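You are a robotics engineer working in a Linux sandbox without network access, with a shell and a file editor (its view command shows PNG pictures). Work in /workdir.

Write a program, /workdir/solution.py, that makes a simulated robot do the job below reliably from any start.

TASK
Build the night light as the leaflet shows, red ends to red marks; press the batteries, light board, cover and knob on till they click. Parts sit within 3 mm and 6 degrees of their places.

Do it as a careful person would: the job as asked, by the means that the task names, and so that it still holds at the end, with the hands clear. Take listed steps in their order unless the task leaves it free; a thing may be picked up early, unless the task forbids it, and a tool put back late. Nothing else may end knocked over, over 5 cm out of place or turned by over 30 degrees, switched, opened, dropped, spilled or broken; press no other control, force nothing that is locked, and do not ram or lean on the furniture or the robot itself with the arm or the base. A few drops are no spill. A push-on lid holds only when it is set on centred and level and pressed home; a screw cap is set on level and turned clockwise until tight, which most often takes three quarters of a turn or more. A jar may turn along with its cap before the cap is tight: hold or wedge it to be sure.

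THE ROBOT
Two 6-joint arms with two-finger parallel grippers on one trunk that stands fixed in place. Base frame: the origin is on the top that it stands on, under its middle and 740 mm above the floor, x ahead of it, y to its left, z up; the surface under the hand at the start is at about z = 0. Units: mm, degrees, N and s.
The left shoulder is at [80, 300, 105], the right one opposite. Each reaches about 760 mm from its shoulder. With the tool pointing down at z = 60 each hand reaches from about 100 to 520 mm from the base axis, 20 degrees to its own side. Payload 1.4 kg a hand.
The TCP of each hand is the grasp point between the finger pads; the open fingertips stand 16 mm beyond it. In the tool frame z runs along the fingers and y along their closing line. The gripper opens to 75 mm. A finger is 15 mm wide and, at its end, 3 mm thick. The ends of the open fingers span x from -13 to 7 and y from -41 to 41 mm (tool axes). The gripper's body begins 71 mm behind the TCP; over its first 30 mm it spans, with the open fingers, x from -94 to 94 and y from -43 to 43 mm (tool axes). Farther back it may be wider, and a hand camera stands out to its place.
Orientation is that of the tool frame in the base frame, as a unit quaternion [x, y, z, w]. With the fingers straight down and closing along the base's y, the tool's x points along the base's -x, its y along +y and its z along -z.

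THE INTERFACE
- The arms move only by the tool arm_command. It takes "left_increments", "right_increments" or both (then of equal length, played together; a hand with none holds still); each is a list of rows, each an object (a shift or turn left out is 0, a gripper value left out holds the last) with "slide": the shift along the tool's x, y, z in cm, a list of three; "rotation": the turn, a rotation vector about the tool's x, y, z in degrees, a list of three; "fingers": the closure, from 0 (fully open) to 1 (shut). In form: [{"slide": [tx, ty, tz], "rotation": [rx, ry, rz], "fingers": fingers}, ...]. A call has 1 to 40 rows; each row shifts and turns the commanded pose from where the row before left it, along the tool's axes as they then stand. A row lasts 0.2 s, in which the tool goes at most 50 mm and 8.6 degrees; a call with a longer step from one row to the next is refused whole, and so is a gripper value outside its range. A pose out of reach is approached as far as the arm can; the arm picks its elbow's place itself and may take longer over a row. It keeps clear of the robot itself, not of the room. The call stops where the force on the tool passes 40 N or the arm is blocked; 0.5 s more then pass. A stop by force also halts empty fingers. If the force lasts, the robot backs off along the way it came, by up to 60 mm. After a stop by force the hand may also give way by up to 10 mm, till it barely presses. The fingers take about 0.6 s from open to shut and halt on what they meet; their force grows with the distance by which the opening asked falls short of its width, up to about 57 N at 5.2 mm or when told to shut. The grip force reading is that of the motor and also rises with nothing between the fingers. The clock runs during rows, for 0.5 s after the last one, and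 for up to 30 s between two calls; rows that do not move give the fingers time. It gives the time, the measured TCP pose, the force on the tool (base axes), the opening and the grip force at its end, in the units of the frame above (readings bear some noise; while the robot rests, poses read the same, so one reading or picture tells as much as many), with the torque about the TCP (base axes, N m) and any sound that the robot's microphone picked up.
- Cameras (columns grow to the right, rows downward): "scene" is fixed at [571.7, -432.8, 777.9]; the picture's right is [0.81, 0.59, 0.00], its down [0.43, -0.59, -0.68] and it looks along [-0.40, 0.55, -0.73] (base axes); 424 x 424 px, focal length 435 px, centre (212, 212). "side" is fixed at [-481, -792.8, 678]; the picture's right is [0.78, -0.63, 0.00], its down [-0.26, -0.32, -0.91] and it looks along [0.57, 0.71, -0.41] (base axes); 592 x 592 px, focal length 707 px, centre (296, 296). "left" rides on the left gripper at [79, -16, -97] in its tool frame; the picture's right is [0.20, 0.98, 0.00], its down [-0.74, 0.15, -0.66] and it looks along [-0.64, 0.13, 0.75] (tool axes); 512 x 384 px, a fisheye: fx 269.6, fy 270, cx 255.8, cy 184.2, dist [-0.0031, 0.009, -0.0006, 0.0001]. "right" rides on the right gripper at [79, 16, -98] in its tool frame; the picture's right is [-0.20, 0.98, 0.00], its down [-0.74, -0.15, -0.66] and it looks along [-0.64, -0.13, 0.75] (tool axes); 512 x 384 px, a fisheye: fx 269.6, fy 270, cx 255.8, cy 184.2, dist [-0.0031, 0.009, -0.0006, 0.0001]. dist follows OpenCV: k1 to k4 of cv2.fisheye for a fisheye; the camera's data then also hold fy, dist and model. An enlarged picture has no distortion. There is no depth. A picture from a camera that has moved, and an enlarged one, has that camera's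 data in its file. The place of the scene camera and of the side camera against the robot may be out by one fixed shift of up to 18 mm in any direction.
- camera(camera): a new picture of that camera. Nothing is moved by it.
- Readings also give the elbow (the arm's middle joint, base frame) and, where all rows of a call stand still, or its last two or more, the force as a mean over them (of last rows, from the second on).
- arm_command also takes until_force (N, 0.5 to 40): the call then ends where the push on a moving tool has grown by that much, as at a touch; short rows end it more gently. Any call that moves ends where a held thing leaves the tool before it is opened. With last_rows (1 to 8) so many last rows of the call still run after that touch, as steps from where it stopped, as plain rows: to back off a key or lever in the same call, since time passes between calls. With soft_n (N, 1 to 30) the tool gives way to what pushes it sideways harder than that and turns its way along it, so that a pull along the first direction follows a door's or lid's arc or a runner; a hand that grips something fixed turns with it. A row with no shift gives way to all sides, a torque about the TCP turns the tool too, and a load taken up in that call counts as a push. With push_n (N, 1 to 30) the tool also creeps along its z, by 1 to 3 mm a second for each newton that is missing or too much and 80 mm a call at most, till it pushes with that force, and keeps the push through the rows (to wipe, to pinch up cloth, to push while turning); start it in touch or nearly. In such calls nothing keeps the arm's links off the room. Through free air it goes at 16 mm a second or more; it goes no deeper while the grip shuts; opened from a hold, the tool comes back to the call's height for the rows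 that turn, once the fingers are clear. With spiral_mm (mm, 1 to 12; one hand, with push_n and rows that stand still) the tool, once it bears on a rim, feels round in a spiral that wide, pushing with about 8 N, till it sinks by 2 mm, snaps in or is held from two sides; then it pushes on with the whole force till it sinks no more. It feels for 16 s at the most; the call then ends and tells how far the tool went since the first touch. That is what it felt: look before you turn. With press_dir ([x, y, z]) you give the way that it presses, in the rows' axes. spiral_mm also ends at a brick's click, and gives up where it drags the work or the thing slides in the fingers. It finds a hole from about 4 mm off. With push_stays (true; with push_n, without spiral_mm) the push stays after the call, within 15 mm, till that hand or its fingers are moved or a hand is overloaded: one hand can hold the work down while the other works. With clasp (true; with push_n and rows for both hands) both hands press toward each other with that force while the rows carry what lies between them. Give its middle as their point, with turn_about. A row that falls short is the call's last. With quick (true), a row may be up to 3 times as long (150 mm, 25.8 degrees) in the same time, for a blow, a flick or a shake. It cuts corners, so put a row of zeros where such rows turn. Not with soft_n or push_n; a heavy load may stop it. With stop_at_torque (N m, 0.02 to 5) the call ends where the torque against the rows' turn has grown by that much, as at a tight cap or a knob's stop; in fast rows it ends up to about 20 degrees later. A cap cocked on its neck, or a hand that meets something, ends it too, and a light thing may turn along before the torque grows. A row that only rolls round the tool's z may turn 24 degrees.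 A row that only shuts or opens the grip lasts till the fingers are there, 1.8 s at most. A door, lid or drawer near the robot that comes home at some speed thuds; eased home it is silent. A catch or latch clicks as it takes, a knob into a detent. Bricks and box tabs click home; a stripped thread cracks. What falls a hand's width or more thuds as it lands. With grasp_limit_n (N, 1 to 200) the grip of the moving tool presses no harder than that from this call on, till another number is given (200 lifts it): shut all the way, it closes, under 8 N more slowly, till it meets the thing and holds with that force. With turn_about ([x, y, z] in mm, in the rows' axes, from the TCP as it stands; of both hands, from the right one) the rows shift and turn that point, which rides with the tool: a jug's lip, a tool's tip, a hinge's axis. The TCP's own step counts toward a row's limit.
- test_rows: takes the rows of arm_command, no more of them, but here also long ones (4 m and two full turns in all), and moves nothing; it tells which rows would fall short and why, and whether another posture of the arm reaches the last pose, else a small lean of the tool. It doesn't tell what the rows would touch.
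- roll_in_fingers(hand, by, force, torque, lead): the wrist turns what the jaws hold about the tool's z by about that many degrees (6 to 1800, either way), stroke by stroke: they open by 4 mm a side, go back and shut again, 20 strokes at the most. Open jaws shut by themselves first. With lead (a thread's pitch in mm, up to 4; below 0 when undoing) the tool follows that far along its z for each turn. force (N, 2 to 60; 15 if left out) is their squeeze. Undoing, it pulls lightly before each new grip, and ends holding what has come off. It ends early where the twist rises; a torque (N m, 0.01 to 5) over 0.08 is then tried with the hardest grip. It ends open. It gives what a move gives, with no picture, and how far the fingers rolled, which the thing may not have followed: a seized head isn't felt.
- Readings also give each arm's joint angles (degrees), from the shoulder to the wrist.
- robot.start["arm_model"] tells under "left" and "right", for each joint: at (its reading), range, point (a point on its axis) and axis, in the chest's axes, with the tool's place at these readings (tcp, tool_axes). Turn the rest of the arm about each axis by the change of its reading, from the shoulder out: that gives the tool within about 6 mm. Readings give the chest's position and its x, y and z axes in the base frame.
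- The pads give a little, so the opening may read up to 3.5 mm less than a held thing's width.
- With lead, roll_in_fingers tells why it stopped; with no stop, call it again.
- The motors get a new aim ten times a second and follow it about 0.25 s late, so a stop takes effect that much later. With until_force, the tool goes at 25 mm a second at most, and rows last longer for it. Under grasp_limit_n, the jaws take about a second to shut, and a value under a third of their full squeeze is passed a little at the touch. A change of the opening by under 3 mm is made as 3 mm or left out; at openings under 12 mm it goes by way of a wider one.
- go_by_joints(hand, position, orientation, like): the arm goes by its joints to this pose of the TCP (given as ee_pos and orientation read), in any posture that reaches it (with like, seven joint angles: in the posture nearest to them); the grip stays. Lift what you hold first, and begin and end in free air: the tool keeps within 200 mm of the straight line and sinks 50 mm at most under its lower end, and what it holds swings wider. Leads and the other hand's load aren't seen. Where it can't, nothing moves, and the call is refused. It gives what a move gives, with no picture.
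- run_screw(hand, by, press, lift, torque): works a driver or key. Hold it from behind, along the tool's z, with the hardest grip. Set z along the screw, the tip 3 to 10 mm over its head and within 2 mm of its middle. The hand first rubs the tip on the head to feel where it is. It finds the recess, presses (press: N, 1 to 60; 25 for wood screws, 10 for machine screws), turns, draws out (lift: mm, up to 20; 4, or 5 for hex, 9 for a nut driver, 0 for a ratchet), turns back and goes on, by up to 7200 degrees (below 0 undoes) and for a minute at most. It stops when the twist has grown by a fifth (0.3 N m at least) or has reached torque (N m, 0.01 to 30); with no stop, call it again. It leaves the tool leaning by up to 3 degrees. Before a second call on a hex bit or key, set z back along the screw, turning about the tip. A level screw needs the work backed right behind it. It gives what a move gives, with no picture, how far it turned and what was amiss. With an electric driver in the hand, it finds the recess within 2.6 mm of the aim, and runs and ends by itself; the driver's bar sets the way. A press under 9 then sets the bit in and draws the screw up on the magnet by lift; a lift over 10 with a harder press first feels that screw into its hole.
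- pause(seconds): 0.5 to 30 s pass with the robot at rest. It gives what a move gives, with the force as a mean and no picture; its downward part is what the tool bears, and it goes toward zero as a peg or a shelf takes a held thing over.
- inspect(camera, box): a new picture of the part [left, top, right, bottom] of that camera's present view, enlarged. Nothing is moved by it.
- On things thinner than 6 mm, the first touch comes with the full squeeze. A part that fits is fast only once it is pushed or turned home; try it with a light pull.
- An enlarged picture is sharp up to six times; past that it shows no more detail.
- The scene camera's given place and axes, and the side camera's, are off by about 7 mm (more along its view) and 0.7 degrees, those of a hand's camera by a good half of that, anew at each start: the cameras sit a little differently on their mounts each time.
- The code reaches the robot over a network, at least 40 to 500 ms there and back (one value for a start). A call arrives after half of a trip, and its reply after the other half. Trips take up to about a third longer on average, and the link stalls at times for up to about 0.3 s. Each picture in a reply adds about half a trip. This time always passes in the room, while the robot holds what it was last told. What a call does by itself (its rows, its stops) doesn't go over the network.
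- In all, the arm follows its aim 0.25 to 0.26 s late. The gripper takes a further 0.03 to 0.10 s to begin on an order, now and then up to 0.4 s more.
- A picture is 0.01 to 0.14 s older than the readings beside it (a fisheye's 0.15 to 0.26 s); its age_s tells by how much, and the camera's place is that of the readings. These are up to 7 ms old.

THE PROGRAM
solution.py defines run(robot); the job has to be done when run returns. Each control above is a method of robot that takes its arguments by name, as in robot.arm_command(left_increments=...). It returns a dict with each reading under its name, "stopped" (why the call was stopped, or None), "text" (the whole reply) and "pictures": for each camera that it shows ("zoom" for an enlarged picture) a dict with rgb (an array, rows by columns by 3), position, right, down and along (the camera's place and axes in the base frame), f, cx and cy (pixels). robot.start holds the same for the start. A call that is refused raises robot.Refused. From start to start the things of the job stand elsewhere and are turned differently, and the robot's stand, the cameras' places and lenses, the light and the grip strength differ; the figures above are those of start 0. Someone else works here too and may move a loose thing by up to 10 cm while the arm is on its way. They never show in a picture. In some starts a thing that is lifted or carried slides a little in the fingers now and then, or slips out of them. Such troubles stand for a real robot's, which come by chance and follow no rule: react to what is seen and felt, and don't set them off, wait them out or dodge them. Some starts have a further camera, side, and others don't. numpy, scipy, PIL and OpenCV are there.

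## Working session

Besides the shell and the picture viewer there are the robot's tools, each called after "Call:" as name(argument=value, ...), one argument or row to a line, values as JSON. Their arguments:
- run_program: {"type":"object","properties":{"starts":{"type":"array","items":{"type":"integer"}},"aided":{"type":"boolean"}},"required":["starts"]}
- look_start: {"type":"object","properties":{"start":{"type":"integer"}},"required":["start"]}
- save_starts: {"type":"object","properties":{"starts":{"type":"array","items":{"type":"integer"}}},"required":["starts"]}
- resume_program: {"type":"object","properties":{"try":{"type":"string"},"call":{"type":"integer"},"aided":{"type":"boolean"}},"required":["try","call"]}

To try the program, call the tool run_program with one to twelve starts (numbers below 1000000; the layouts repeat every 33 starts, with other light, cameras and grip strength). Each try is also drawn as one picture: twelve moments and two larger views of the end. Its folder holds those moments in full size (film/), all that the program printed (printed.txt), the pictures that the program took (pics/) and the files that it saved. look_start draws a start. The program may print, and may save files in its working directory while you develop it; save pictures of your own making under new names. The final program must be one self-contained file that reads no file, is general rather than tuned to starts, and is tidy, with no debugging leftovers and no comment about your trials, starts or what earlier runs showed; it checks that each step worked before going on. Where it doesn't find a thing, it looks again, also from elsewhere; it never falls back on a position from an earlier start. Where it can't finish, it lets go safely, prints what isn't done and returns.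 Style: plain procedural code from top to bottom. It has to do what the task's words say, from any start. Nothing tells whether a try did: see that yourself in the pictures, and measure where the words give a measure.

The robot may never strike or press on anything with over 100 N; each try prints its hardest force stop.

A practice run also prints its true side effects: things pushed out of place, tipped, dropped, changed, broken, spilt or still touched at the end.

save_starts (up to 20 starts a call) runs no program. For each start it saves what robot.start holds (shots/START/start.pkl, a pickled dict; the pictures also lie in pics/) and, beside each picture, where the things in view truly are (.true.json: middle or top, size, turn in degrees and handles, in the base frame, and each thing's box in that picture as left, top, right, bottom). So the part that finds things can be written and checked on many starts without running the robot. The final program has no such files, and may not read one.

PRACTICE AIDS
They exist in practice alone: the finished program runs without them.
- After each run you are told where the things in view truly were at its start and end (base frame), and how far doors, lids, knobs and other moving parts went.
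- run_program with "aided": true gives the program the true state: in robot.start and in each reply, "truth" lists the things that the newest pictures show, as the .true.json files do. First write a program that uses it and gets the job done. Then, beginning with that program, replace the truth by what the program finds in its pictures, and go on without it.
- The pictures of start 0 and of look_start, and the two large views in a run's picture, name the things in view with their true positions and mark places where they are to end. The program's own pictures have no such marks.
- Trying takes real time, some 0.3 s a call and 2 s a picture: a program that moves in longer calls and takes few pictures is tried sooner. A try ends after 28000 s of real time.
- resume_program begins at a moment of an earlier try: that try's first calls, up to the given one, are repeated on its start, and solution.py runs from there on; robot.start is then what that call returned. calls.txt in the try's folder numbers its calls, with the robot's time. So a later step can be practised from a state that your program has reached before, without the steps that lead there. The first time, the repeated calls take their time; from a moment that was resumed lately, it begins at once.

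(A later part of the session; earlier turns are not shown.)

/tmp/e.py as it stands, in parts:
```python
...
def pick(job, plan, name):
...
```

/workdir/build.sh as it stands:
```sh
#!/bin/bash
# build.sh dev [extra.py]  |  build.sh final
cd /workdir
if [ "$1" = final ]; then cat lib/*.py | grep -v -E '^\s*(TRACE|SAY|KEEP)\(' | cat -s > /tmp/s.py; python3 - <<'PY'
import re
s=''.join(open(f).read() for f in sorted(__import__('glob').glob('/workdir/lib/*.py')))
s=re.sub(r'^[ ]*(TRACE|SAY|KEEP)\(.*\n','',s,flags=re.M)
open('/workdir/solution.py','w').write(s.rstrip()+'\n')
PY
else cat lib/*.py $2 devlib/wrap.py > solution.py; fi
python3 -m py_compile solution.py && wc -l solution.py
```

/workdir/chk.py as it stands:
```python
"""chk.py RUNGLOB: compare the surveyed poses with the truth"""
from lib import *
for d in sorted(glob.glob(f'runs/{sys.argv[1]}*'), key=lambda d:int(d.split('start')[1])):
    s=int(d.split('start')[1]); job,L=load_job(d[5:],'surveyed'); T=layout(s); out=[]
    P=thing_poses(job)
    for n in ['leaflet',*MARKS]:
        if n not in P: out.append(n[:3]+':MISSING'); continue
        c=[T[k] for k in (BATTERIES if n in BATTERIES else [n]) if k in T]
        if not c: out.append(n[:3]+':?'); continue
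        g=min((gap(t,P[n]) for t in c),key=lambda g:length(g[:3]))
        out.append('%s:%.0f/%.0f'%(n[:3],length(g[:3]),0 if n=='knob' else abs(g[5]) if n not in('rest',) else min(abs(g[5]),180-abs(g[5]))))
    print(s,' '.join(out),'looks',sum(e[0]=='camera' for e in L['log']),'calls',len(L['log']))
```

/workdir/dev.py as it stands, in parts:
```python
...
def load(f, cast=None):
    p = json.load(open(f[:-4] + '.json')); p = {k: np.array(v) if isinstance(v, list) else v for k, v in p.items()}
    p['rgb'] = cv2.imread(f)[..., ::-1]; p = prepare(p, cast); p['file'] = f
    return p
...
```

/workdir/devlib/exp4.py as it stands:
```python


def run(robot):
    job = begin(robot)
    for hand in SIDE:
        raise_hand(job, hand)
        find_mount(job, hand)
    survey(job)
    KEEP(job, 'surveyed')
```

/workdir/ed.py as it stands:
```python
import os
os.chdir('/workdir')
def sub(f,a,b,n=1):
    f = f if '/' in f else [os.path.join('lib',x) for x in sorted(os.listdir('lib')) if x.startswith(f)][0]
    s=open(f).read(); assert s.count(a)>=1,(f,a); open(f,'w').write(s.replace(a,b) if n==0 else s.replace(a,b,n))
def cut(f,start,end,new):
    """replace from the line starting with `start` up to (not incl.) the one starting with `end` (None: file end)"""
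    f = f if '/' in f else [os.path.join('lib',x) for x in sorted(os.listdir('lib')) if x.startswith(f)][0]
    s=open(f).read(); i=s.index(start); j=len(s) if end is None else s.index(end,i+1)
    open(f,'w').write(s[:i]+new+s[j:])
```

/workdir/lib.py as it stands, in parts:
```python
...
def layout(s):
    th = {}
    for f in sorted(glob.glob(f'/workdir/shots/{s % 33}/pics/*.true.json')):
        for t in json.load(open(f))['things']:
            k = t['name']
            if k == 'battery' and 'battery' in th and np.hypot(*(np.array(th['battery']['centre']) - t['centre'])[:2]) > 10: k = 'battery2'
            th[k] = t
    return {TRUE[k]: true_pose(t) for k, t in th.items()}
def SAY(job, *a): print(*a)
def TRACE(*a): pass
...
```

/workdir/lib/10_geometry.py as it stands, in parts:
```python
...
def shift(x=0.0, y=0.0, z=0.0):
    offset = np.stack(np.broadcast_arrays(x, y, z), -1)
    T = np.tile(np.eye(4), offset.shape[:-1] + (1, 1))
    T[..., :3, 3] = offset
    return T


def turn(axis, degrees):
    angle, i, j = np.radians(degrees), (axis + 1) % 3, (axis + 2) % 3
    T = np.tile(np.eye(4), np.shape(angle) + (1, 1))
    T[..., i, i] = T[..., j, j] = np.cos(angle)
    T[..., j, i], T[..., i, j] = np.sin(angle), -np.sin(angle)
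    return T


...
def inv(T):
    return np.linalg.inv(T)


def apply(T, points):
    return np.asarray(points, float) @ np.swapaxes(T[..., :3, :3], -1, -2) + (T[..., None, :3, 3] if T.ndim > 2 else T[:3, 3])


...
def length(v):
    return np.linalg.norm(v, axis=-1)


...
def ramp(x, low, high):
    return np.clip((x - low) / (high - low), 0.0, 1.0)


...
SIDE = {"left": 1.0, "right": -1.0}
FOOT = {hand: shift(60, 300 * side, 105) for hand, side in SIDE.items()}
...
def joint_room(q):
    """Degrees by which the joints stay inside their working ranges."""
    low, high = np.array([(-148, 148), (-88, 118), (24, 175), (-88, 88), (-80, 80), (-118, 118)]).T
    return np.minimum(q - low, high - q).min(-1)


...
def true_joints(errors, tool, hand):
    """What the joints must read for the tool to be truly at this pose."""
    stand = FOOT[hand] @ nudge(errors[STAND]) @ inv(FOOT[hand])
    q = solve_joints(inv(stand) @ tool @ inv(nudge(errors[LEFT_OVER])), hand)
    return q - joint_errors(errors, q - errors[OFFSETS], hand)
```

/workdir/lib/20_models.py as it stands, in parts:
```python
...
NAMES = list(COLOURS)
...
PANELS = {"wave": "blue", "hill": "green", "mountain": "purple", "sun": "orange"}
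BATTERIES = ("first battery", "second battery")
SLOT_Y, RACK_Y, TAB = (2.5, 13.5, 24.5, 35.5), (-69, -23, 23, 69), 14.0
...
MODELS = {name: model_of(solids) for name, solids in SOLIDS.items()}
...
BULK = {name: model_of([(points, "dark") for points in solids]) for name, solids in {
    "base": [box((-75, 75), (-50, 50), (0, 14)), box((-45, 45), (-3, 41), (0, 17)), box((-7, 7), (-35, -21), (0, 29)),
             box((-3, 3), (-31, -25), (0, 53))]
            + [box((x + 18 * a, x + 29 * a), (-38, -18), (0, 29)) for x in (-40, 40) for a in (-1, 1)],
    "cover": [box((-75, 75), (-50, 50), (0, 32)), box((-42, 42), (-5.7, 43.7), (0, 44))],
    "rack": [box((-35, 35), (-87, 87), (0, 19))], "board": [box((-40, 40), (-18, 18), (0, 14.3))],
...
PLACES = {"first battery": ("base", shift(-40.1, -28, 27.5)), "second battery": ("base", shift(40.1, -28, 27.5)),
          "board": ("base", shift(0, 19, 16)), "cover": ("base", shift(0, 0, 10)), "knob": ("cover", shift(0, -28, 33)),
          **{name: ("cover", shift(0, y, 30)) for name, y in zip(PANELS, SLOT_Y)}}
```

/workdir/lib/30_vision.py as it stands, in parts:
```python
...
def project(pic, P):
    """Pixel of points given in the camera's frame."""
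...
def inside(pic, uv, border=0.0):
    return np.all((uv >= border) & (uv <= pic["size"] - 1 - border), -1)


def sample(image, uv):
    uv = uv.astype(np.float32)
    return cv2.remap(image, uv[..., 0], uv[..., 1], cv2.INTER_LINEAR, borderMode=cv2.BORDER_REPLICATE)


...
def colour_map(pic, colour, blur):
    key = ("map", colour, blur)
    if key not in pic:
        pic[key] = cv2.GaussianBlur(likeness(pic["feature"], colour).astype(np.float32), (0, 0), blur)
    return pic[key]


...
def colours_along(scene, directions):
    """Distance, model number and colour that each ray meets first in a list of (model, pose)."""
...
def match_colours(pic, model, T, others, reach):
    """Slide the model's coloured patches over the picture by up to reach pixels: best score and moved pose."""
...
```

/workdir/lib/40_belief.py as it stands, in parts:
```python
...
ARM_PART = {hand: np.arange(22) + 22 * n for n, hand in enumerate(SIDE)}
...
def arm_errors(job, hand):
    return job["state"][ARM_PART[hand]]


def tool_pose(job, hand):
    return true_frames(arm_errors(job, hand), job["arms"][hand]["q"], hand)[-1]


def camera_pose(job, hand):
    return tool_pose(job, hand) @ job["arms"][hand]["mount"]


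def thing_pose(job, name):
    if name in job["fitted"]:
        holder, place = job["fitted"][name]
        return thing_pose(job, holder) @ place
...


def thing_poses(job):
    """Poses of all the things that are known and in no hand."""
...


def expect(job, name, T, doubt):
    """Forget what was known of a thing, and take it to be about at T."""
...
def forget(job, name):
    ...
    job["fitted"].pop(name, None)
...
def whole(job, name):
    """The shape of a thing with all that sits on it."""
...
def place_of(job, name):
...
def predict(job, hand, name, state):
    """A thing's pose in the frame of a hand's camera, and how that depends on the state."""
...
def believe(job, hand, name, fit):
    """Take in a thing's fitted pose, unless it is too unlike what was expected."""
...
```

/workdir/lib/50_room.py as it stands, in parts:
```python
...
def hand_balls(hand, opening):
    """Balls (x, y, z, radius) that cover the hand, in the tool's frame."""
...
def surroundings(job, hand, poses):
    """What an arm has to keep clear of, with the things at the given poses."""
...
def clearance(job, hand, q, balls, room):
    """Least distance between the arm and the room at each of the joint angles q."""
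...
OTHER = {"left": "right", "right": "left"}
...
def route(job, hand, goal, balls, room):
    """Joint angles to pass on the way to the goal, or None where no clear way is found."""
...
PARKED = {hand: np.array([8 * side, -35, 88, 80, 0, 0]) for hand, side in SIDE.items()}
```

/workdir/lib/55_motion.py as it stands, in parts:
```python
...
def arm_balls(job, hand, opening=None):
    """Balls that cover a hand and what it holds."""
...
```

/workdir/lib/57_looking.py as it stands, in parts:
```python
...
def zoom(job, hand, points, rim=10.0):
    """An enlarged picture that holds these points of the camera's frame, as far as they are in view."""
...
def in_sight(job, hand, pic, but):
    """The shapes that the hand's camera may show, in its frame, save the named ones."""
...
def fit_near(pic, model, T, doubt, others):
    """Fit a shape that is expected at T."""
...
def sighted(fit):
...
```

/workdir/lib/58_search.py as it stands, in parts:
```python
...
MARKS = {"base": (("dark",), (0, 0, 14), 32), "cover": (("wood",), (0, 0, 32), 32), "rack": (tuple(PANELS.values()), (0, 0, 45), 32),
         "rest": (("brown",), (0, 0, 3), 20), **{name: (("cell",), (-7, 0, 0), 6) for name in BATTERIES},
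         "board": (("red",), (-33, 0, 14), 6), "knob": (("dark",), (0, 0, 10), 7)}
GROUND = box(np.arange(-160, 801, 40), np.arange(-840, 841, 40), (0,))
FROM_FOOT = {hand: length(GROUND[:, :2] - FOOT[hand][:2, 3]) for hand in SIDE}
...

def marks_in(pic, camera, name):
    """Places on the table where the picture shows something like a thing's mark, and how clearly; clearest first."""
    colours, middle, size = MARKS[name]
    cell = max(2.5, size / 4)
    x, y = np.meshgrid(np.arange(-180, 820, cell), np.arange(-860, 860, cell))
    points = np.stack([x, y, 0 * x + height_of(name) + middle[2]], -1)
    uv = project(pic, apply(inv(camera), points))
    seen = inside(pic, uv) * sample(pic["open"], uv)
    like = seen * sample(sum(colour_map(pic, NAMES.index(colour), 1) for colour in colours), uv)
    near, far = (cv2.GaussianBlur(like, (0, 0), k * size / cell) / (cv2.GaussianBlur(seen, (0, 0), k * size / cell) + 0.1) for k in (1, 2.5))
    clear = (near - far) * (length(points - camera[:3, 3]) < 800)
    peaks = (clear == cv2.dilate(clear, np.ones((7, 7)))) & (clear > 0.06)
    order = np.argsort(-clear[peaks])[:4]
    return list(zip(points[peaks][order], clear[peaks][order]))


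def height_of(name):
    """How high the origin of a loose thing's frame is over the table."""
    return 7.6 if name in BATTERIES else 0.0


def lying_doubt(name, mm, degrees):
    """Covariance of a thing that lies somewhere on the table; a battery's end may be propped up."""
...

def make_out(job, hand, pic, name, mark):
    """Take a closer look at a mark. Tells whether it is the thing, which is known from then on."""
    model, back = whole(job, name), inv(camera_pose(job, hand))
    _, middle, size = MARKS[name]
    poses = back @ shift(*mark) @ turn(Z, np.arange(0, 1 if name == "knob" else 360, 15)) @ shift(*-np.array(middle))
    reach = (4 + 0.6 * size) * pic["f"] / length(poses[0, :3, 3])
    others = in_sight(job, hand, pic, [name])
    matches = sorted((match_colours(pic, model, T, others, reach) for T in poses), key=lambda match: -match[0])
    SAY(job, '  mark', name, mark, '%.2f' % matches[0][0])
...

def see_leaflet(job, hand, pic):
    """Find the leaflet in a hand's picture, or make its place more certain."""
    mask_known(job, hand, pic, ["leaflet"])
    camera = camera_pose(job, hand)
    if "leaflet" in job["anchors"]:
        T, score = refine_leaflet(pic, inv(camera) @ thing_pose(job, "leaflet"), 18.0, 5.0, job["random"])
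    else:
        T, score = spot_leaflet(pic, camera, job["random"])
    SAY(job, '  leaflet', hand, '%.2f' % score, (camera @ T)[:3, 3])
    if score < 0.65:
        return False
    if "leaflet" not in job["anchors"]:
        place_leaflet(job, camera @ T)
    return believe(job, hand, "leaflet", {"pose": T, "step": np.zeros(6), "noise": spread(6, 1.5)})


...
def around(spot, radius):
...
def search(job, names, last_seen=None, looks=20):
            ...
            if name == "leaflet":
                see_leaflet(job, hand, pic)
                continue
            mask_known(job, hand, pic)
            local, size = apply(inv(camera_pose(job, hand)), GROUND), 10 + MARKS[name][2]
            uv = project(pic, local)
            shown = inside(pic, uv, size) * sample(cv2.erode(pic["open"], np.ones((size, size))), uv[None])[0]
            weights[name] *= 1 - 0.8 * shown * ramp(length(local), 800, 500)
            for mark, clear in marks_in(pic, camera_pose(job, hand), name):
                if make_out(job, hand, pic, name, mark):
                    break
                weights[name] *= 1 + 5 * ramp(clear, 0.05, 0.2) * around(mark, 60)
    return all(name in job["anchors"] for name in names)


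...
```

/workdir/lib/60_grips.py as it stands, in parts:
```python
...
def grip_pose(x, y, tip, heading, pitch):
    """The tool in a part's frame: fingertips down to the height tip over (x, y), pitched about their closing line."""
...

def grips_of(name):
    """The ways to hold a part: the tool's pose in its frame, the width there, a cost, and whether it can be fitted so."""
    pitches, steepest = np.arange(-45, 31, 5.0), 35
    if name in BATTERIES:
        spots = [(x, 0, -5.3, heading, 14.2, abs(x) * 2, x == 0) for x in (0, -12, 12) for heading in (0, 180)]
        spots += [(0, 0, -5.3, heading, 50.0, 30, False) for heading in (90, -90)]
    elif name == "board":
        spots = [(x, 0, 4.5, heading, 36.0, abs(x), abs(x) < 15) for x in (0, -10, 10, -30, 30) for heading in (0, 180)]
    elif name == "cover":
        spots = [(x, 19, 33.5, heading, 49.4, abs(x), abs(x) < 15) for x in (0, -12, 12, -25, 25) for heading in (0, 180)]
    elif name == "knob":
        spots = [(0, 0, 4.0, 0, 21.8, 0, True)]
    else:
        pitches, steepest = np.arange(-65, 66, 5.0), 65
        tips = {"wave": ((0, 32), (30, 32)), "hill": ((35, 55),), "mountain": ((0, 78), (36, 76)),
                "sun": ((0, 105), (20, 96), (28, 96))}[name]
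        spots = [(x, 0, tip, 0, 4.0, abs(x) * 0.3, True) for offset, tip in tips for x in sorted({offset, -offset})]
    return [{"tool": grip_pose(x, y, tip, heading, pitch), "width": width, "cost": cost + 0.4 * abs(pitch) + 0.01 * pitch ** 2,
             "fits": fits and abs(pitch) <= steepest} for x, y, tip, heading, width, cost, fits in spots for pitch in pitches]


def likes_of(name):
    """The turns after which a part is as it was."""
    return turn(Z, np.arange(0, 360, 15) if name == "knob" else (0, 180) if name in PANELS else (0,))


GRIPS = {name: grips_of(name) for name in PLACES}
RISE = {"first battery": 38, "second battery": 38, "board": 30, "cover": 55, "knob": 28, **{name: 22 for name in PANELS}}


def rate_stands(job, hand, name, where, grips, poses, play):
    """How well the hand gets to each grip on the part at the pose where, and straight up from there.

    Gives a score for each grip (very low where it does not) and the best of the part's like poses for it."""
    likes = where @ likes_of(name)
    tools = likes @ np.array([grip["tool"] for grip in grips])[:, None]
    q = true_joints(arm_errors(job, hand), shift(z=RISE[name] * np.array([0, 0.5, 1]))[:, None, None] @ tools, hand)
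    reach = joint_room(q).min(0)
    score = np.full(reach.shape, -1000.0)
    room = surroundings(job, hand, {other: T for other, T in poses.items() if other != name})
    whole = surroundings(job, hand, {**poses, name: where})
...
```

Call:
run_program(
  starts=[1,2,15,31],
)

```text
start 1: the program ran to its end; ended at 61 s after 42 calls; force stops 0; side effects: none; picture: runs/014_start1/film.png
truly, at the start (base frame, mm): lamp base middle [245.0, 211.0, 27.0], turned -122.0 degrees; wave panel middle [112.0, 23.0, 31.0], turned -110.0 degrees; hill panel middle [156.0, 7.0, 43.0], turned -110.0 degrees; mountain panel middle [199.0, -9.0, 56.0], turned -110.0 degrees; sun panel middle [241.0, -24.0, 70.0], turned -110.0 degrees; battery middle [53.0, 536.0, 7.0], turned 50.0 degrees; battery middle [380.0, 751.0, 7.0], turned 101.0 degrees; light board middle [222.0, 375.0, 8.0], turned 76.0 degrees; slotted cover middle [439.0, 253.0, 22.0], turned 89.0 degrees; dimmer knob middle [306.0, 489.0, 9.0], turned 115.0 degrees; leaflet middle [613.0, 278.0, 133.0], turned -92.0 degrees; battery rest middle [260.0, 630.0, 7.0], turned 0.0 degrees; panel rack middle [177.0, -1.0, 10.0], turned -110.0 degrees
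truly, at the end (base frame, mm): lamp base middle [245.0, 211.0, 27.0], turned -122.0 degrees; wave panel middle [112.0, 23.0, 31.0], turned -110.0 degrees; hill panel middle [156.0, 7.0, 43.0], turned -110.0 degrees; mountain panel middle [199.0, -9.0, 56.0], turned -110.0 degrees; sun panel middle [241.0, -24.0, 70.0], turned -110.0 degrees; battery middle [53.0, 536.0, 7.0], turned 50.0 degrees; battery middle [380.0, 751.0, 7.0], turned 101.0 degrees; light board middle [222.0, 375.0, 8.0], turned 76.0 degrees; slotted cover middle [439.0, 253.0, 22.0], turned 89.0 degrees; dimmer knob middle [306.0, 489.0, 9.0], turned 115.0 degrees; leaflet middle [613.0, 278.0, 133.0], turned -92.0 degrees; panel rack middle [177.0, -1.0, 10.0], turned -110.0 degrees
calls 42 cpu 10

start 2: the program ran to its end; ended at 151 s after 150 calls; force stops 0; side effects: none; picture: runs/014_start2/film.png
truly, at the start (base frame, mm): lamp base middle [181.0, 212.0, 27.0], turned -97.0 degrees; wave panel middle [119.0, 11.0, 31.0], turned -81.0 degrees; hill panel middle [164.0, 18.0, 43.0], turned -81.0 degrees; mountain panel middle [210.0, 25.0, 56.0], turned -81.0 degrees; sun panel middle [254.0, 31.0, 70.0], turned -81.0 degrees; battery middle [113.0, 442.0, 7.0], turned 166.0 degrees; battery middle [95.0, 543.0, 7.0], turned -24.0 degrees; light board middle [480.0, 538.0, 8.0], turned -28.0 degrees; slotted cover middle [351.0, 318.0, 22.0], turned -83.0 degrees; dimmer knob middle [270.0, 755.0, 9.0], turned 109.0 degrees; leaflet middle [585.0, 206.0, 133.0], turned -91.0 degrees; panel rack middle [187.0, 21.0, 10.0], turned -81.0 degrees; battery rest middle [260.0, 630.0, 7.0], turned 0.0 degrees
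truly, at the end (base frame, mm): lamp base middle [181.0, 212.0, 27.0], turned -97.0 degrees; wave panel middle [119.0, 11.0, 31.0], turned -81.0 degrees; hill panel middle [164.0, 18.0, 43.0], turned -81.0 degrees; mountain panel middle [210.0, 25.0, 56.0], turned -81.0 degrees; sun panel middle [254.0, 31.0, 70.0], turned -81.0 degrees; battery middle [113.0, 442.0, 7.0], turned 166.0 degrees; battery middle [95.0, 543.0, 7.0], turned -24.0 degrees; light board middle [480.0, 538.0, 8.0], turned -28.0 degrees; slotted cover middle [351.0, 318.0, 22.0], turned -83.0 degrees; dimmer knob middle [270.0, 755.0, 9.0], turned 109.0 degrees; panel rack middle [187.0, 21.0, 10.0], turned -81.0 degrees; leaflet middle [585.0, 206.0, 133.0], turned -91.0 degrees
calls 150 cpu 27

start 15: the program ran to its end; ended at 40 s after 34 calls; force stops 0; side effects: none; picture: runs/014_start15/film.png
truly, at the start (base frame, mm): lamp base middle [438.0, 168.0, 27.0], turned 120.0 degrees; wave panel middle [189.0, 1.0, 31.0], turned -110.0 degrees; hill panel middle [232.0, -14.0, 43.0], turned -110.0 degrees; mountain panel middle [275.0, -30.0, 56.0], turned -110.0 degrees; sun panel middle [317.0, -45.0, 70.0], turned -110.0 degrees; battery middle [721.0, 329.0, 7.0], turned -170.0 degrees; battery middle [529.0, 324.0, 7.0], turned 156.0 degrees; light board middle [646.0, 245.0, 8.0], turned 105.0 degrees; slotted cover middle [393.0, 430.0, 22.0], turned -63.0 degrees; dimmer knob middle [510.0, 278.0, 9.0], turned 151.0 degrees; panel rack middle [254.0, -22.0, 10.0], turned -110.0 degrees; leaflet middle [549.0, -101.0, 133.0], turned -136.0 degrees; battery rest middle [629.0, 474.0, 7.0], turned -45.0 degrees
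truly, at the end (base frame, mm): lamp base middle [438.0, 168.0, 27.0], turned 120.0 degrees; wave panel middle [189.0, 1.0, 31.0], turned -110.0 degrees; hill panel middle [232.0, -14.0, 43.0], turned -110.0 degrees; mountain panel middle [275.0, -30.0, 56.0], turned -110.0 degrees; sun panel middle [317.0, -45.0, 70.0], turned -110.0 degrees; battery middle [721.0, 329.0, 7.0], turned -170.0 degrees; battery middle [529.0, 324.0, 7.0], turned 156.0 degrees; light board middle [646.0, 245.0, 8.0], turned 105.0 degrees; slotted cover middle [393.0, 430.0, 22.0], turned -63.0 degrees; dimmer knob middle [510.0, 278.0, 9.0], turned 151.0 degrees; panel rack middle [254.0, -22.0, 10.0], turned -110.0 degrees; leaflet middle [549.0, -101.0, 133.0], turned -136.0 degrees
calls 34 cpu 10

start 31: the program ran to its end; ended at 66 s after 44 calls; force stops 0; side effects: none; picture: runs/014_start31/film.png
truly, at the start (base frame, mm): lamp base middle [267.0, 128.0, 27.0], turned 173.0 degrees; wave panel middle [170.0, -5.0, 31.0], turned -106.0 degrees; hill panel middle [214.0, -18.0, 43.0], turned -106.0 degrees; mountain panel middle [258.0, -31.0, 56.0], turned -106.0 degrees; sun panel middle [301.0, -44.0, 70.0], turned -106.0 degrees; battery middle [544.0, 563.0, 7.0], turned -45.0 degrees; battery middle [295.0, 583.0, 10.0], turned 58.0 degrees; light board middle [245.0, 646.0, 8.0], turned -1.0 degrees; slotted cover middle [201.0, 447.0, 22.0], turned -145.0 degrees; dimmer knob middle [229.0, 268.0, 9.0], turned 92.0 degrees; leaflet middle [619.0, 264.0, 133.0], turned -97.0 degrees; panel rack middle [236.0, -25.0, 10.0], turned -106.0 degrees; battery rest middle [339.0, 619.0, 7.0], turned 1.0 degrees
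truly, at the end (base frame, mm): lamp base middle [267.0, 128.0, 27.0], turned 173.0 degrees; wave panel middle [170.0, -5.0, 31.0], turned -106.0 degrees; hill panel middle [214.0, -18.0, 43.0], turned -106.0 degrees; mountain panel middle [258.0, -31.0, 56.0], turned -106.0 degrees; sun panel middle [301.0, -44.0, 70.0], turned -106.0 degrees; battery middle [544.0, 563.0, 7.0], turned -45.0 degrees; battery middle [295.0, 583.0, 10.0], turned 58.0 degrees; light board middle [245.0, 646.0, 8.0], turned -1.0 degrees; slotted cover middle [201.0, 447.0, 22.0], turned -145.0 degrees; dimmer knob middle [229.0, 268.0, 9.0], turned 92.0 degrees; leaflet middle [619.0, 264.0, 133.0], turned -97.0 degrees; panel rack middle [236.0, -25.0, 10.0], turned -106.0 degrees
calls 44 cpu 12
```

```bash
cd /workdir; python3 chk.py 014; grep -h "leaflet" runs/014*/said.txt; grep -h "found" runs/014*/said.txt | awk '{print $5,$6,$7,$8,$9,$10,$11,$12,$13,$14}' | sed 's/first //;s/second //' | sort -k2,3 | awk '$5>0.5' | cut -d' ' -f1-3,5,7,9 | paste - - - -
```

```text
1 lea:9/0 bas:11/1 cov:13/2 rac:17/2 res:2/2 fir:20/2 sec:5/0 boa:9/2 kno:7/0 looks 7 calls 43
2 lea:4/1 bas:4/1 cov:4/1 rac:1/1 res:29/2 fir:8/0 sec:7/1 boa:16/1 kno:MISSING looks 24 calls 151
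15 lea:8/2 bas:7/0 cov:9/0 rac:3/1 res:10/0 fir:8/1 sec:9/0 boa:9/1 kno:8/0 looks 5 calls 35
31 lea:5/1 bas:4/0 cov:2/179 rac:5/0 res:13/0 fir:8/1 sec:9/1 boa:8/1 kno:1/0 looks 7 calls 45
[17 21s]   leaflet scene 0.86 [624.2 277.5  12.9]
[42 61s]   leaflet left 0.89 [616.7 286.9   6.6]
[17 19s]   leaflet scene 0.88 [ 546.4 -101.8    3.8]
[34 40s]   leaflet right 0.81 [ 527.4 -108.9   -9.5]
[17 22s]   leaflet scene 0.88 [575.7 205.8   8. ]
[150 151s]   leaflet left 0.87 [593.4 200.8   8.1]
[17 20s]   leaflet scene 0.88 [617.8 244.1   9.4]
[44 66s]   leaflet left 0.89 [623.1 266.7   6.8]
0.56 False knob 0.60 41 -1	0.59 False knob 0.53 19 -1	0.39 True base 0.91 328 1	0.48 True base 0.92 431 2
0.52 True base 0.89 211 0	0.55 True base 0.88 318 1	0.38 True battery 1.00 42 1	0.76 True battery 0.85 75 3
0.77 True battery 0.88 38 1	0.80 True battery 0.89 68 0	0.80 True battery 0.89 70 9	0.80 True battery 0.94 68 4
0.82 True battery 0.92 85 3	0.85 True battery 1.00 70 2	0.47 True board 0.98 188 1	0.50 True board 0.99 148 1
0.57 True board 1.00 233 7	0.59 True board 0.96 131 1	0.46 True cover 1.00 226 1	0.48 True cover 0.86 95 37
0.59 True cover 1.00 286 1	0.59 True cover 1.00 97 0	0.86 True knob 0.97 37 0	0.91 True knob 0.96 73 1
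0.92 True knob 0.95 73 1	0.41 True rack 0.73 258 3	0.61 True rack 0.93 301 1	0.64 True rack 0.88 226 1
0.73 True rack 0.90 322 1	0.81 True rest 0.93 115 1	0.84 True rest 0.90 84 2	0.85 True rest 0.95 80 1
0.87 True rest 0.89 81 1			
```

```bash
cd /workdir; grep -B1 "knob share" runs/014_start2/said.txt | paste - - - | cut -c1-190 | grep -E "\[ ?2[0-9][0-9]\.5? +7" ; grep "mark knob" runs/014_start2/said.txt | awk '{print $5,$6,$7,$8,$9,$10}' | sort -n | tr '\n' ';' | cut -c1-1500; grep "cover" runs/014_start31/said.txt
```

```text
[38 48s]   mark knob [167.5  72.5  10. ] 0.26	[39 48s]   #21 found 0.26 False knob share 0.27 n 15 odd -1 moved [-4.6 -2.8 -0.9  0.3 -0.9  1.2]	[41 52s]   mark knob [217.5  77.5  10. ] 0.38
[48 56s]   mark knob [55.  5. 10.] 0.44	[49 56s]   #27 found 0.39 False knob share 0.25 n 13 odd -1 moved [-1.2  2.1 -0.8  0.7  0.9 -1.3]	[49 56s]   mark knob [217.5  75.   10. ] 0.35
[54 62s]   mark knob [55. -5. 10.] 0.35	[55 62s]   #31 found 0.31 False knob share 0.35 n 18 odd -1 moved [-1.3 -3.2 -1.5  0.4  0.2 -0.4]	[55 62s]   mark knob [217.5  75.   10. ] 0.46
[74 76s]   #44 found 0.24 False knob share 0.20 n 10 odd -1 moved [-8.4 -0.3 -4.1  0.4  0.2 -2.1]	[74 76s]   mark knob [215.   77.5  10. ] 0.40	[75 76s]   #45 found 0.38 False knob share 0.2
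[77 80s]   mark knob [215.  75.  10.] 0.39	[78 80s]   #46 found 0.32 False knob share 0.19 n 11 odd -1 moved [-5.4 -4.2  0.6 -0.1 -0.1 -0.7]	[78 80s]   mark knob [55.  5. 10.] 0.41
[80 80s]   mark knob [122.5  62.5  10. ] 0.29	[81 80s]   #49 found 0.24 False knob share 0.29 n 14 odd -1 moved [-6.8  4.1  0.6  0.1  0.3 -0.6]	[83 84s]   mark knob [217.5  75.   10. ] 0.42
[ -95. -320. 10.] 0.20 ;[ 285. -410. 10.] 0.21 ;[ 290. -415. 10.] 0.23 ;[ 312.5 -430. 10. ] 0.20;[ 315. -417.5 10. ] 0.20;[ 342.5 -412.5 10. ] 0.13;[ 525. -407.5 10. ] 0.33;[ 527.5 -387.5 10. ] 0.26;[ 550. -395. 10.] 0.23 ;[ 560. -397.5 10. ] 0.43;[ 572.5 -402.5 10. ] 0.46;[ 575. -392.5 10. ] 0.48;[ 597.5 -415. 10. ] 0.49;[ 607.5 -392.5 10. ] 0.48;[ 612.5 -395. 10. ] 0.24;[ 647.5 -405. 10. ] 0.38;[ 657.5 -397.5 10. ] 0.35;[ 95. 427.5 10. ] 0.38;[115. 390. 10.] 0.33  ;[122.5 62.5 10. ] 0.29 ;[122.5 62.5 10. ] 0.31 ;[125. 385. 10.] 0.38  ;[132.5 42.5 10. ] 0.25 ;[137.5 67.5 10. ] 0.35 ;[137.5 70. 10. ] 0.32 ;[147.5 395. 10. ] 0.24 ;[150. 417.5 10. ] 0.28 ;[155. 132.5 10. ] 0.22 ;[160. 302.5 10. ] 0.25 ;[167.5 72.5 10. ] 0.26 ;[170. 67.5 10. ] 0.38 ;[170. 70. 10.] 0.38  ;[170. 72.5 10. ] 0.34 ;[170. 75. 10.] 0.33  ;[170. 77.5 10. ] 0.26 ;[172.5 65. 10. ] 0.38 ;[172.5 65. 10. ] 0.40 ;[172.5 70. 10. ] 0.38 ;[177.5 80. 10. ] 0.26 ;[192.5 82.5 10. ] 0.39 ;[197.5 85. 10. ] 0.28 ;[210. 127.5 10. ] 0.14 ;[212.5 80. 10. ] 0.31 ;[215. 75. 10.] 0.39  ;[215. 77.5 10. ] 0.40 ;[215. 80. 10.] 0.36  ;[215. 95. 10.] 0.34  ;[217.5 75. 10. ] 0.35 ;[217.5 75. 10. ] 0.42 ;[217.5 75. 10. ] 0.46 ;[217.5 77.5 10. ] 0.38 ;[227.5 90. 10. ] 0.28 ;[230. 87.5 10. ] 0.33 ;[230. 90. 10.] 0.24  ;[237.5 150. 10. ] 0.23 ;[245. 212.5 10. ] 0.20 ;[260. 87.5 10. ] 0.25 ;[262.5 82.5 10. ] 0.32 ;[262.5 85. 10. ] 0.25 ;[262.5 95. 10. ] 0.30 ;[265.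 102.5 10. ] 0.27 ;[265. 97.5 10. ] 0.26 ;[267.5 100. 10. ] 0.19 ;[267.
[21 29s]   mark cover [212. 436.  32.] 0.45
[22 29s]   #8 found 0.48 True cover share 0.86 n 95 odd 37 moved [ -7.9  11.5 -25.9  -1.8   0.6   6.8]
```

```bash
cd /workdir; python3 - <<'E'
from ed import *
cut('58','def marks_in','def height_of','''def marks_in(job, hand, pic, name):
    """Where the picture shows something like a thing: the score of the match and the pose on the table, best first."""
    (colours, middle, size), camera = MARKS[name], camera_pose(job, hand)
    cell, height = max(2.5, size / 4), height_of(name) + middle[2]
    x, y = np.meshgrid(np.arange(-180, 820, cell), np.arange(-860, 860, cell))
    points = np.stack([x, y, 0 * x + height], -1)
    uv = project(pic, apply(inv(camera), points))
    seen = inside(pic, uv) * sample(pic["open"], uv)
    like = seen * sample(sum(colour_map(pic, NAMES.index(colour), 1) for colour in colours), uv)
    near, far = (cv2.GaussianBlur(like, (0, 0), k * size / cell) / (cv2.GaussianBlur(seen, (0, 0), k * size / cell) + 0.1) for k in (1, 2.5))
    clear = (near - far) * (length(points - camera[:3, 3]) < 800)
    peaks = (clear == cv2.dilate(clear, np.ones((7, 7)))) & (clear > 0.06)
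    model, others, marks = whole(job, name), in_sight(job, hand, pic, [name]), []
    turns = turn(Z, np.arange(0, 1 if name == "knob" else 360, 15)) @ shift(*-np.array(middle))
    for point in points[peaks][np.argsort(-clear[peaks])[:12 if name == "knob" else 4]]:
        reach = (4 + 0.6 * size) * pic["f"] / length(point - camera[:3, 3])
        matches = [match_colours(pic, model, T, others, reach) for T in inv(camera) @ shift(*point) @ turns]
        best = int(np.argmax([score for score, _ in matches]))
        ray = camera[:3, :3] @ apply(matches[best][1], middle)
        marks.append((matches[best][0], shift(*camera[:3, 3] + ray * (height - camera[2, 3]) / ray[2]) @ turns[best]))
    return sorted(marks, key=lambda mark: -mark[0])


''')
cut('58','def make_out','def see_leaflet','''def make_out(job, hand, name, guess):
    """Take a closer look at what may be a thing at the pose guess. Tells whether it is; then it is known from now on."""
    model, back = whole(job, name), inv(camera_pose(job, hand))
    pic = zoom(job, hand, apply(back @ guess, model["points"]), 14)
    others, fits = in_sight(job, hand, pic, [name]), []
    corners = apply(back @ guess, BULK[name]["points"])
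    hidden = colours_along(others, corners / length(corners)[:, None])[0] < length(corners) - 30
    if np.mean(inside(pic, project(pic, corners)) & ~hidden) < 0.8:
        return False
    for angle in (0,) if name == "knob" else (0, -12, 12, 180, 168, 192):
        expect(job, name, guess @ turn(Z, angle), lying_doubt(name, 8, 6))
        T, slopes = predict(job, hand, name, job["state"])
        fit = fit_near(pic, model, T, slopes @ job["doubt"] @ slopes.T, others)
        fits.append({**fit, "match": match_colours(pic, model, fit["pose"], others, 2)[0], "angle": angle})
    fit = max(fits, key=lambda fit: fit["share"] * fit["match"])
    expect(job, name, guess @ turn(Z, fit["angle"]), lying_doubt(name, 60, 30))
    found = sighted(fit) and fit["share"] > 0.7 and fit["match"] > 0.2 and believe(job, hand, name, fit)
    TRACE(job, "found %.2f %s" % (fit["match"], found), model, pic, back @ guess, fit, others, name)
    if found:
        job["known ground"] = np.vstack([job["known ground"], thing_pose(job, name)[:2, 3]])
    else:
        forget(job, name)
    return found


''')
sub('58','''            for mark, clear in marks_in(pic, camera_pose(job, hand), name):
                if make_out(job, hand, pic, name, mark):
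                    break
                weights[name] *= 1 + 5 * ramp(clear, 0.05, 0.2) * around(mark, 60)''','''            for score, guess in marks_in(job, hand, pic, name)[:2]:
                SAY(job, '  mark', name, guess[:2, 3], '%.2f' % score)
                if score > 0.2 and make_out(job, hand, name, guess):
                    break
                weights[name] *= 1 + MARKS[name][2] / 7 * ramp(score, 0.1, 0.3) * around(guess[:3, 3], 60)''')
sub('58','''    return 7.6 if''','''    return 7.6 if''')
sub('58','''others, marks = whole(job, name), in_sight(job, hand, pic, [name]), []''','''others, marks = whole(job, name), in_sight(job, hand, pic, [name]), []''')
E
./build.sh dev devlib/exp4.py
```

```text
1496 solution.py
```

```bash
cd /workdir; python3 - <<'E'
from ed import *
cut('60','def grips_of',None,'''def grips_of(name):
    """The ways to hold a part: the tool's pose in its frame, the width there, a cost, and whether it can be fitted so."""
    pitches, steepest = np.arange(-60, 36, 5.0), 35
    if name in BATTERIES:
        spots = [(x, 0, -5.3, heading, 14.2, abs(x) * 2, x == 0) for x in (0, -12, 12) for heading in (0, 180)]
        spots += [(0, 0, -5.3, heading, 50.0, 30, False) for heading in (90, -90)]
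    elif name == "board":
        spots = [(x, 0, 4.5, heading, 36.0, abs(x), abs(x) < 15) for x in (0, -10, 10, -30, 30) for heading in (0, 180)]
    elif name == "cover":
        spots = [(x, 19, 33.5, heading, 49.4, abs(x), abs(x) < 15) for x in (0, -12, 12, -25, 25) for heading in (0, 180)]
    elif name == "knob":
        spots = [(0, 0, 4.0, 0, 21.8, 0, True)]
    else:
        pitches, steepest = np.arange(-75, 76, 5.0), 75
        tips = {"wave": ((0, 32), (30, 32)), "hill": ((35, 55),), "mountain": ((0, 78), (36, 76)),
                "sun": ((0, 105), (20, 96), (28, 96), (50, 66))}[name]
        spots = [(x, 0, tip, 0, 4.0, abs(x) * 0.3, True) for offset, tip in tips for x in sorted({offset, -offset})]
    return [{"tool": grip_pose(x, y, tip, heading, pitch), "width": width, "cost": cost + 0.4 * abs(pitch) + 0.01 * pitch ** 2,
             "fits": fits and abs(pitch) <= steepest} for x, y, tip, heading, width, cost, fits in spots for pitch in pitches]


def stances_of(name, purpose):
    """How the hand may be turned about a part to "take", "fit" or "lay" it: the turns, what they add to its height, their costs.

    A turn either leaves the part as it looks, or leans it by what it will put up with."""
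    spins = np.arange(0, 360, 15) if name == "knob" else (0, 180) if name in PANELS else (0,)
    if name in PANELS:
        leans, lift, cost = (0, -2.5, 2.5), 0.0, 8.0
    elif name in BATTERIES:
        leans, lift, cost = (0, -10, 10, -20, 20, -30, 30), 0.17 * (purpose == "take"), 1.0
    else:
        leans, lift, cost = (0, -6, 6, -12, 12) if purpose == "take" and name == "board" else (0,), 0.25, 4.0
    spins, leans = (v.ravel() for v in np.meshgrid(spins, leans))
    return turn(Z, spins) @ turn(X, leans), lift * np.abs(leans), cost * np.abs(leans)


GRIPS = {name: grips_of(name) for name in PLACES}
RISE = {"first battery": 38, "second battery": 38, "board": 30, "cover": 55, "knob": 28, **{name: 20 for name in PANELS}}
PLAY = {"take": 12, "fit": 7, "lay": 8}
UNFIT = -1000.0


def rate_grips(job, hand, name, where, grips, purpose):
    """How well the hand gets to each grip on the part at the pose where, and straight up from there.

    Gives for each grip a score (UNFIT where it does not), and the turn and lift of its best stance."""
    turns, lifts, costs = stances_of(name, purpose)
    tools = shift(z=lifts) @ where @ turns @ np.array([grip["tool"] for grip in grips])[:, None]
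    q = true_joints(arm_errors(job, hand), shift(z=RISE[name] * np.array([0, 0.5, 1]))[:, None, None] @ tools, hand)
    reach = joint_room(q).min(0)
    score = np.full(reach.shape, UNFIT)
    room = surroundings(job, hand, {other: T for other, T in thing_poses(job).items() if other != name})
    widths = np.array([grip["width"] for grip in grips])[:, None]
    for width in np.unique(widths):
        fit = (widths == width) & (reach > 1.5)
        if fit.any():
            balls = hand_balls(hand, min(75, width + PLAY[purpose]))
            free = clearance(job, hand, q[:, fit], balls, room).min(0)
            wide = clearance(job, hand, q[:, fit], balls[30:], room).min(0)
            score[fit] = np.where(free > -0.5, 3 * np.minimum(wide, 12) + 4 * np.minimum(reach[fit], 8) + 5 * np.minimum(free, 1), UNFIT)
    best = (score - costs).argmax(1)
    return (score - costs).max(1), turns[best], lifts[best]


def best_pick(job, name, where, at_place):
    """The best way to take a part from the pose where. at_place rates, for each hand, every grip at the part's place."""
    picks = []
    for hand in SIDE:
        scores, turns, lifts = rate_grips(job, hand, name, where, GRIPS[name], "take")
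        scores += np.maximum(at_place[hand], REGRIP) - [grip["cost"] for grip in GRIPS[name]]
        k = scores.argmax()
        picks.append({"hand": hand, "grip": GRIPS[name][k], "turn": turns[k], "lift": lifts[k], "score": scores[k],
                      "direct": at_place[hand][k] > REGRIP})
    return max(picks, key=lambda pick: pick["score"])


REGRIP = -70.0


def rate_place(job, name):
    fits = [grip["fits"] for grip in GRIPS[name]]
    return {hand: np.where(fits, rate_grips(job, hand, name, place_of(job, name), GRIPS[name], "fit")[0], UNFIT) for hand in SIDE}


def choose_halt(job, hand, name, grip):
    """A free spot on the table where the hand can lay the part that it holds, to take it anew: its pose there, and the turn."""
    random, at_place, room = job["random"], rate_place(job, name), surroundings(job, hand, thing_poses(job))
    spots = GROUND + random.uniform(-20, 20, GROUND.shape) * (1, 1, 0)
    free = np.maximum.reduceat((spots + (0, 0, 5)) @ room["planes"][:, :3].T + room["planes"][:, 3], room["first"], axis=1).min(1)
    free = np.minimum(free, length(spots[:, :2]) - 60) - length(BULK[name]["points"][:, :2]).max()
    fitter = max(SIDE, key=lambda h: at_place[h].max())
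    weights = ramp(free, 0, 50) * ((spots[:, :2] @ room["bounds"][:, :2].T + room["bounds"][:, 2]).max(1) < 20) * (spots[:, 0] > 60)
    weights = weights * np.prod([ramp(FROM_FOOT[h], 120, 220) * ramp(FROM_FOOT[h], 540, 380) for h in (hand, fitter)], 0)
    best = UNFIT / 2, None, None
    for n, spot in enumerate(spots[random.choice(len(spots), 150, p=(weights + 1e-9) / (weights + 1e-9).sum())]):
        T = shift(*spot[:2], height_of(job, name)) @ turn(Z, random.uniform(-180, 180))
        (score,), (like,), _ = rate_grips(job, hand, name, T, [grip], "lay")
        if score > 0 and weights.max() > 0:
            score += best_pick(job, name, T, at_place)["score"] - 0.03 * length(spot - tool_pose(job, hand)[:3, 3])
            best = max(best, (score, T, like), key=lambda halt: halt[0])
        if best[0] > 200 - 2 * n:
            break
    return best[1:]


''')
sub('58','''def height_of(name):''','''def height_of(job, name):''')
sub('58','''    return 7.6 if name in BATTERIES else 0.0''','''    return 7.4 if name in BATTERIES else PLACES[name][1][2, 3] if name == "cover" and "base" in job["fitted"] else 0.0''')
sub('58','height_of(name) +','height_of(job, name) +')
E
cat > plan_test.py <<'E'
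"""Monte-Carlo of the planner and the routes on the 33 layouts."""
from lib import *
def SAY(*a): pass
def make_job(s, seed):
    rng=np.random.default_rng(seed*100+s); st=pickle.load(open(f'shots/{s}/start.pkl','rb')); L=layout(s)
    job={'arms':{h:{'q':PARKED[h],'holds':None,'opening':75} for h in SIDE},'random':rng,'anchors':{},'fitted':{n:('rack',shift(0,y,6)) for n,y in zip(PANELS,RACK_Y)},
         'state':np.zeros(44+6*len(MODELS)),'doubt':np.zeros((44+6*len(MODELS),)*2)}
    if seed:
        for h in SIDE: job['state'][ARM_PART[h][:6]]=rng.normal(0,1,6)*[1.5,1.5,1.5,2.5,2.5,2.5]
    for n,T in L.items():
        if n not in PANELS: job['anchors'][n]=T
    for n in MARKS:
        if n not in L: job['anchors'][n]=shift(900,0,0)
    job['known ground']=np.vstack([[T[:2,3] for h in SIDE for T in (FOOT[h],FOOT[h]@shift(-70,-30*SIDE[h]))],[st[h+'_ee_pos'][:2] for h in SIDE],[T[:2,3] for n,T in L.items() if n!='leaflet']])
    return job
def go(job,hand,T,opening):
    arm=job['arms'][hand]; q=true_joints(arm_errors(job,hand),T,hand); arm['opening']=opening
    for k in range(3):
        r=route(job,hand,q,arm_balls(job,hand),surroundings(job,hand,thing_poses(job)))
        if r: break
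    arm['q']=q
    return '' if r else '!'
def sim(s,seed):
    job=make_job(s,seed); out=[]
    for name in PLACES:
        o=''
        for leg in range(3):
            at=rate_place(job,name); where=thing_pose(job,name); p=best_pick(job,name,where,at)
            if p['score']<UNFIT/2: o+='**NOPICK'; break
            hand=p['hand']; arm=job['arms'][hand]; job['arms'][OTHER[hand]]['q']=PARKED[OTHER[hand]]
            o+=go(job,hand,shift(z=RISE[name]+p['lift'])@where@p['turn']@p['grip']['tool'],min(75,p['grip']['width']+16))
            forget(job,name); arm['holds']=name; arm['grip']=inv(p['grip']['tool'])
            if p['direct']:
                (sc,),(like,),_=rate_grips(job,hand,name,place_of(job,name),[p['grip']],'fit')
                o+='%s%d'%(hand[0],p['score'])+go(job,hand,shift(z=RISE[name])@place_of(job,name)@like@p['grip']['tool'],p['grip']['width']); break
            if name in PANELS: o+='**REGRIP(%d,%d)'%(at['left'].max(),at['right'].max()); break
            T,like=choose_halt(job,hand,name,p['grip'])
            if T is None: o+='**NOHALT'; break
            o+=hand[0]+go(job,hand,shift(z=RISE[name])@T@like@p['grip']['tool'],p['grip']['width'])+'>'; arm['holds']=None; job['anchors'][name]=T
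        for a in job['arms'].values(): a['holds']=None
        forget(job,name); job['fitted'][name]=PLACES[name]
        if name=='cover':
            job['anchors']['cover']=thing_pose(job,'cover'); del job['fitted']['cover']
        out.append(o)
    return out
if __name__=='__main__':
    seed=int(sys.argv[1])
    for s in ([int(a) for a in sys.argv[2:]] or range(33)):
        t=time.time(); print('%2d'%s,' '.join('%-7s'%o for o in sim(s,seed)),'%.0fs'%(time.time()-t),flush=True)
E
export OMP_NUM_THREADS=1 OPENBLAS_NUM_THREADS=1; timeout 550 python3 plan_test.py 0
```

```text
 0 l127    l127    l>l132  l143    l146    l140    l130    l123!   l120    13s
 1 l129    l123    l132    l146    l146    l140    l135    l120    !l112   9s
 2 l121    l127    l127    l146    l141    l140    l135    l121    !l117   8s
 3 l>l129  l>l143  l111    l>l143  l146    l139    l130    l123    !l105   13s
 4 l131    l100    l>l106  l146    l146    l118    l123    l123    l125    13s
 5 **NOPICK **NOPICK **NOPICK **NOPICK **NOPICK **NOPICK **NOPICK **NOPICK **NOPICK 4s
 6 l87     l134    l104    l146    l146    l126    l123    l114    !l101   9s
 7 **NOPICK **NOPICK **NOPICK **NOPICK **NOPICK **NOPICK **NOPICK **NOPICK **NOPICK 5s
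 8 l81     l136    r>r132  r143    r137    r139    r130    r123    !r137   10s
 9 l>l134  l>l124  l>l120  l129    l134    **REGRIP(73,62) r135    r128    !r123   17s
10 l134    l146    l>l132  l129    l146    l140    l135    l123    !l141   10s
11 l146    l127    l132    l146    l146    l92     l99     l69     l54     8s
12 **NOPICK **NOPICK **NOPICK **NOPICK **NOPICK **NOPICK **NOPICK **NOPICK **NOPICK 4s
13 **NOPICK **NOPICK **NOPICK **NOPICK **NOPICK **NOPICK **NOPICK **NOPICK **NOPICK 4s
14 **NOPICK **NOPICK **NOPICK **NOPICK **NOPICK **NOPICK **NOPICK **NOPICK **NOPICK 4s
15 l>l141  l134    l>l132  l143    l146    l139    l130    l123    !l130   10s
16 l133    l>l146  l>l132  l146    l146    l126    l119    l108    l93     14s
17 l>l>l130 l>l>l103 l94     l>l119  l125    !l26!   r123    r120    !r107   20s
18 l138    l129    l>l130  l141    l146    l137    l130    l107    l66     7s
19 l112    l133    l127    l143    l146    l99     l114    l93     !l108   8s
20 **NOPICK **NOPICK **NOPICK **NOPICK **NOPICK **NOPICK **NOPICK **NOPICK **NOPICK 4s
21 r142    l67     l109    l143    l146    **REGRIP(73,-1000) r135    r127    r108    8s
22 **NOPICK **NOPICK **NOPICK **NOPICK **NOPICK **NOPICK **NOPICK **NOPICK **NOPICK 4s
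23 l141    l124    l124    l138    l137    !l56!   r95     r127    r129    10s
24 **NOPICK **NOPICK **NOPICK **NOPICK **NOPICK **NOPICK **NOPICK **NOPICK **NOPICK 3s
25 !l108!  l146    l132    l143    l146    l98     l76     **REGRIP(57,-1000) !r137   10s
26 l146    l138    l132    l146    l143    l86     l90     l65     l28     8s
27 r128    l>l129  l>l127  l>l134  l137    l42     **REGRIP(73,-1000) r132    !r123   13s
28 l>l146  l114    l132    l146    l146    l139    l130    l123    !l137   11s
29 !l134!  r>r146  r123    r146    r146    r140    r133    r95     !r55    12s
30 l129    l>l141  l124    l>l146  l146    l137    l123    l108    !l87    12s
31 l122    l>l123  l130    l146    l146    l140    l135    l123    l134    10s
32 l96     l132    l130    l143    l146    l124    l124    l123    l121    7s
```

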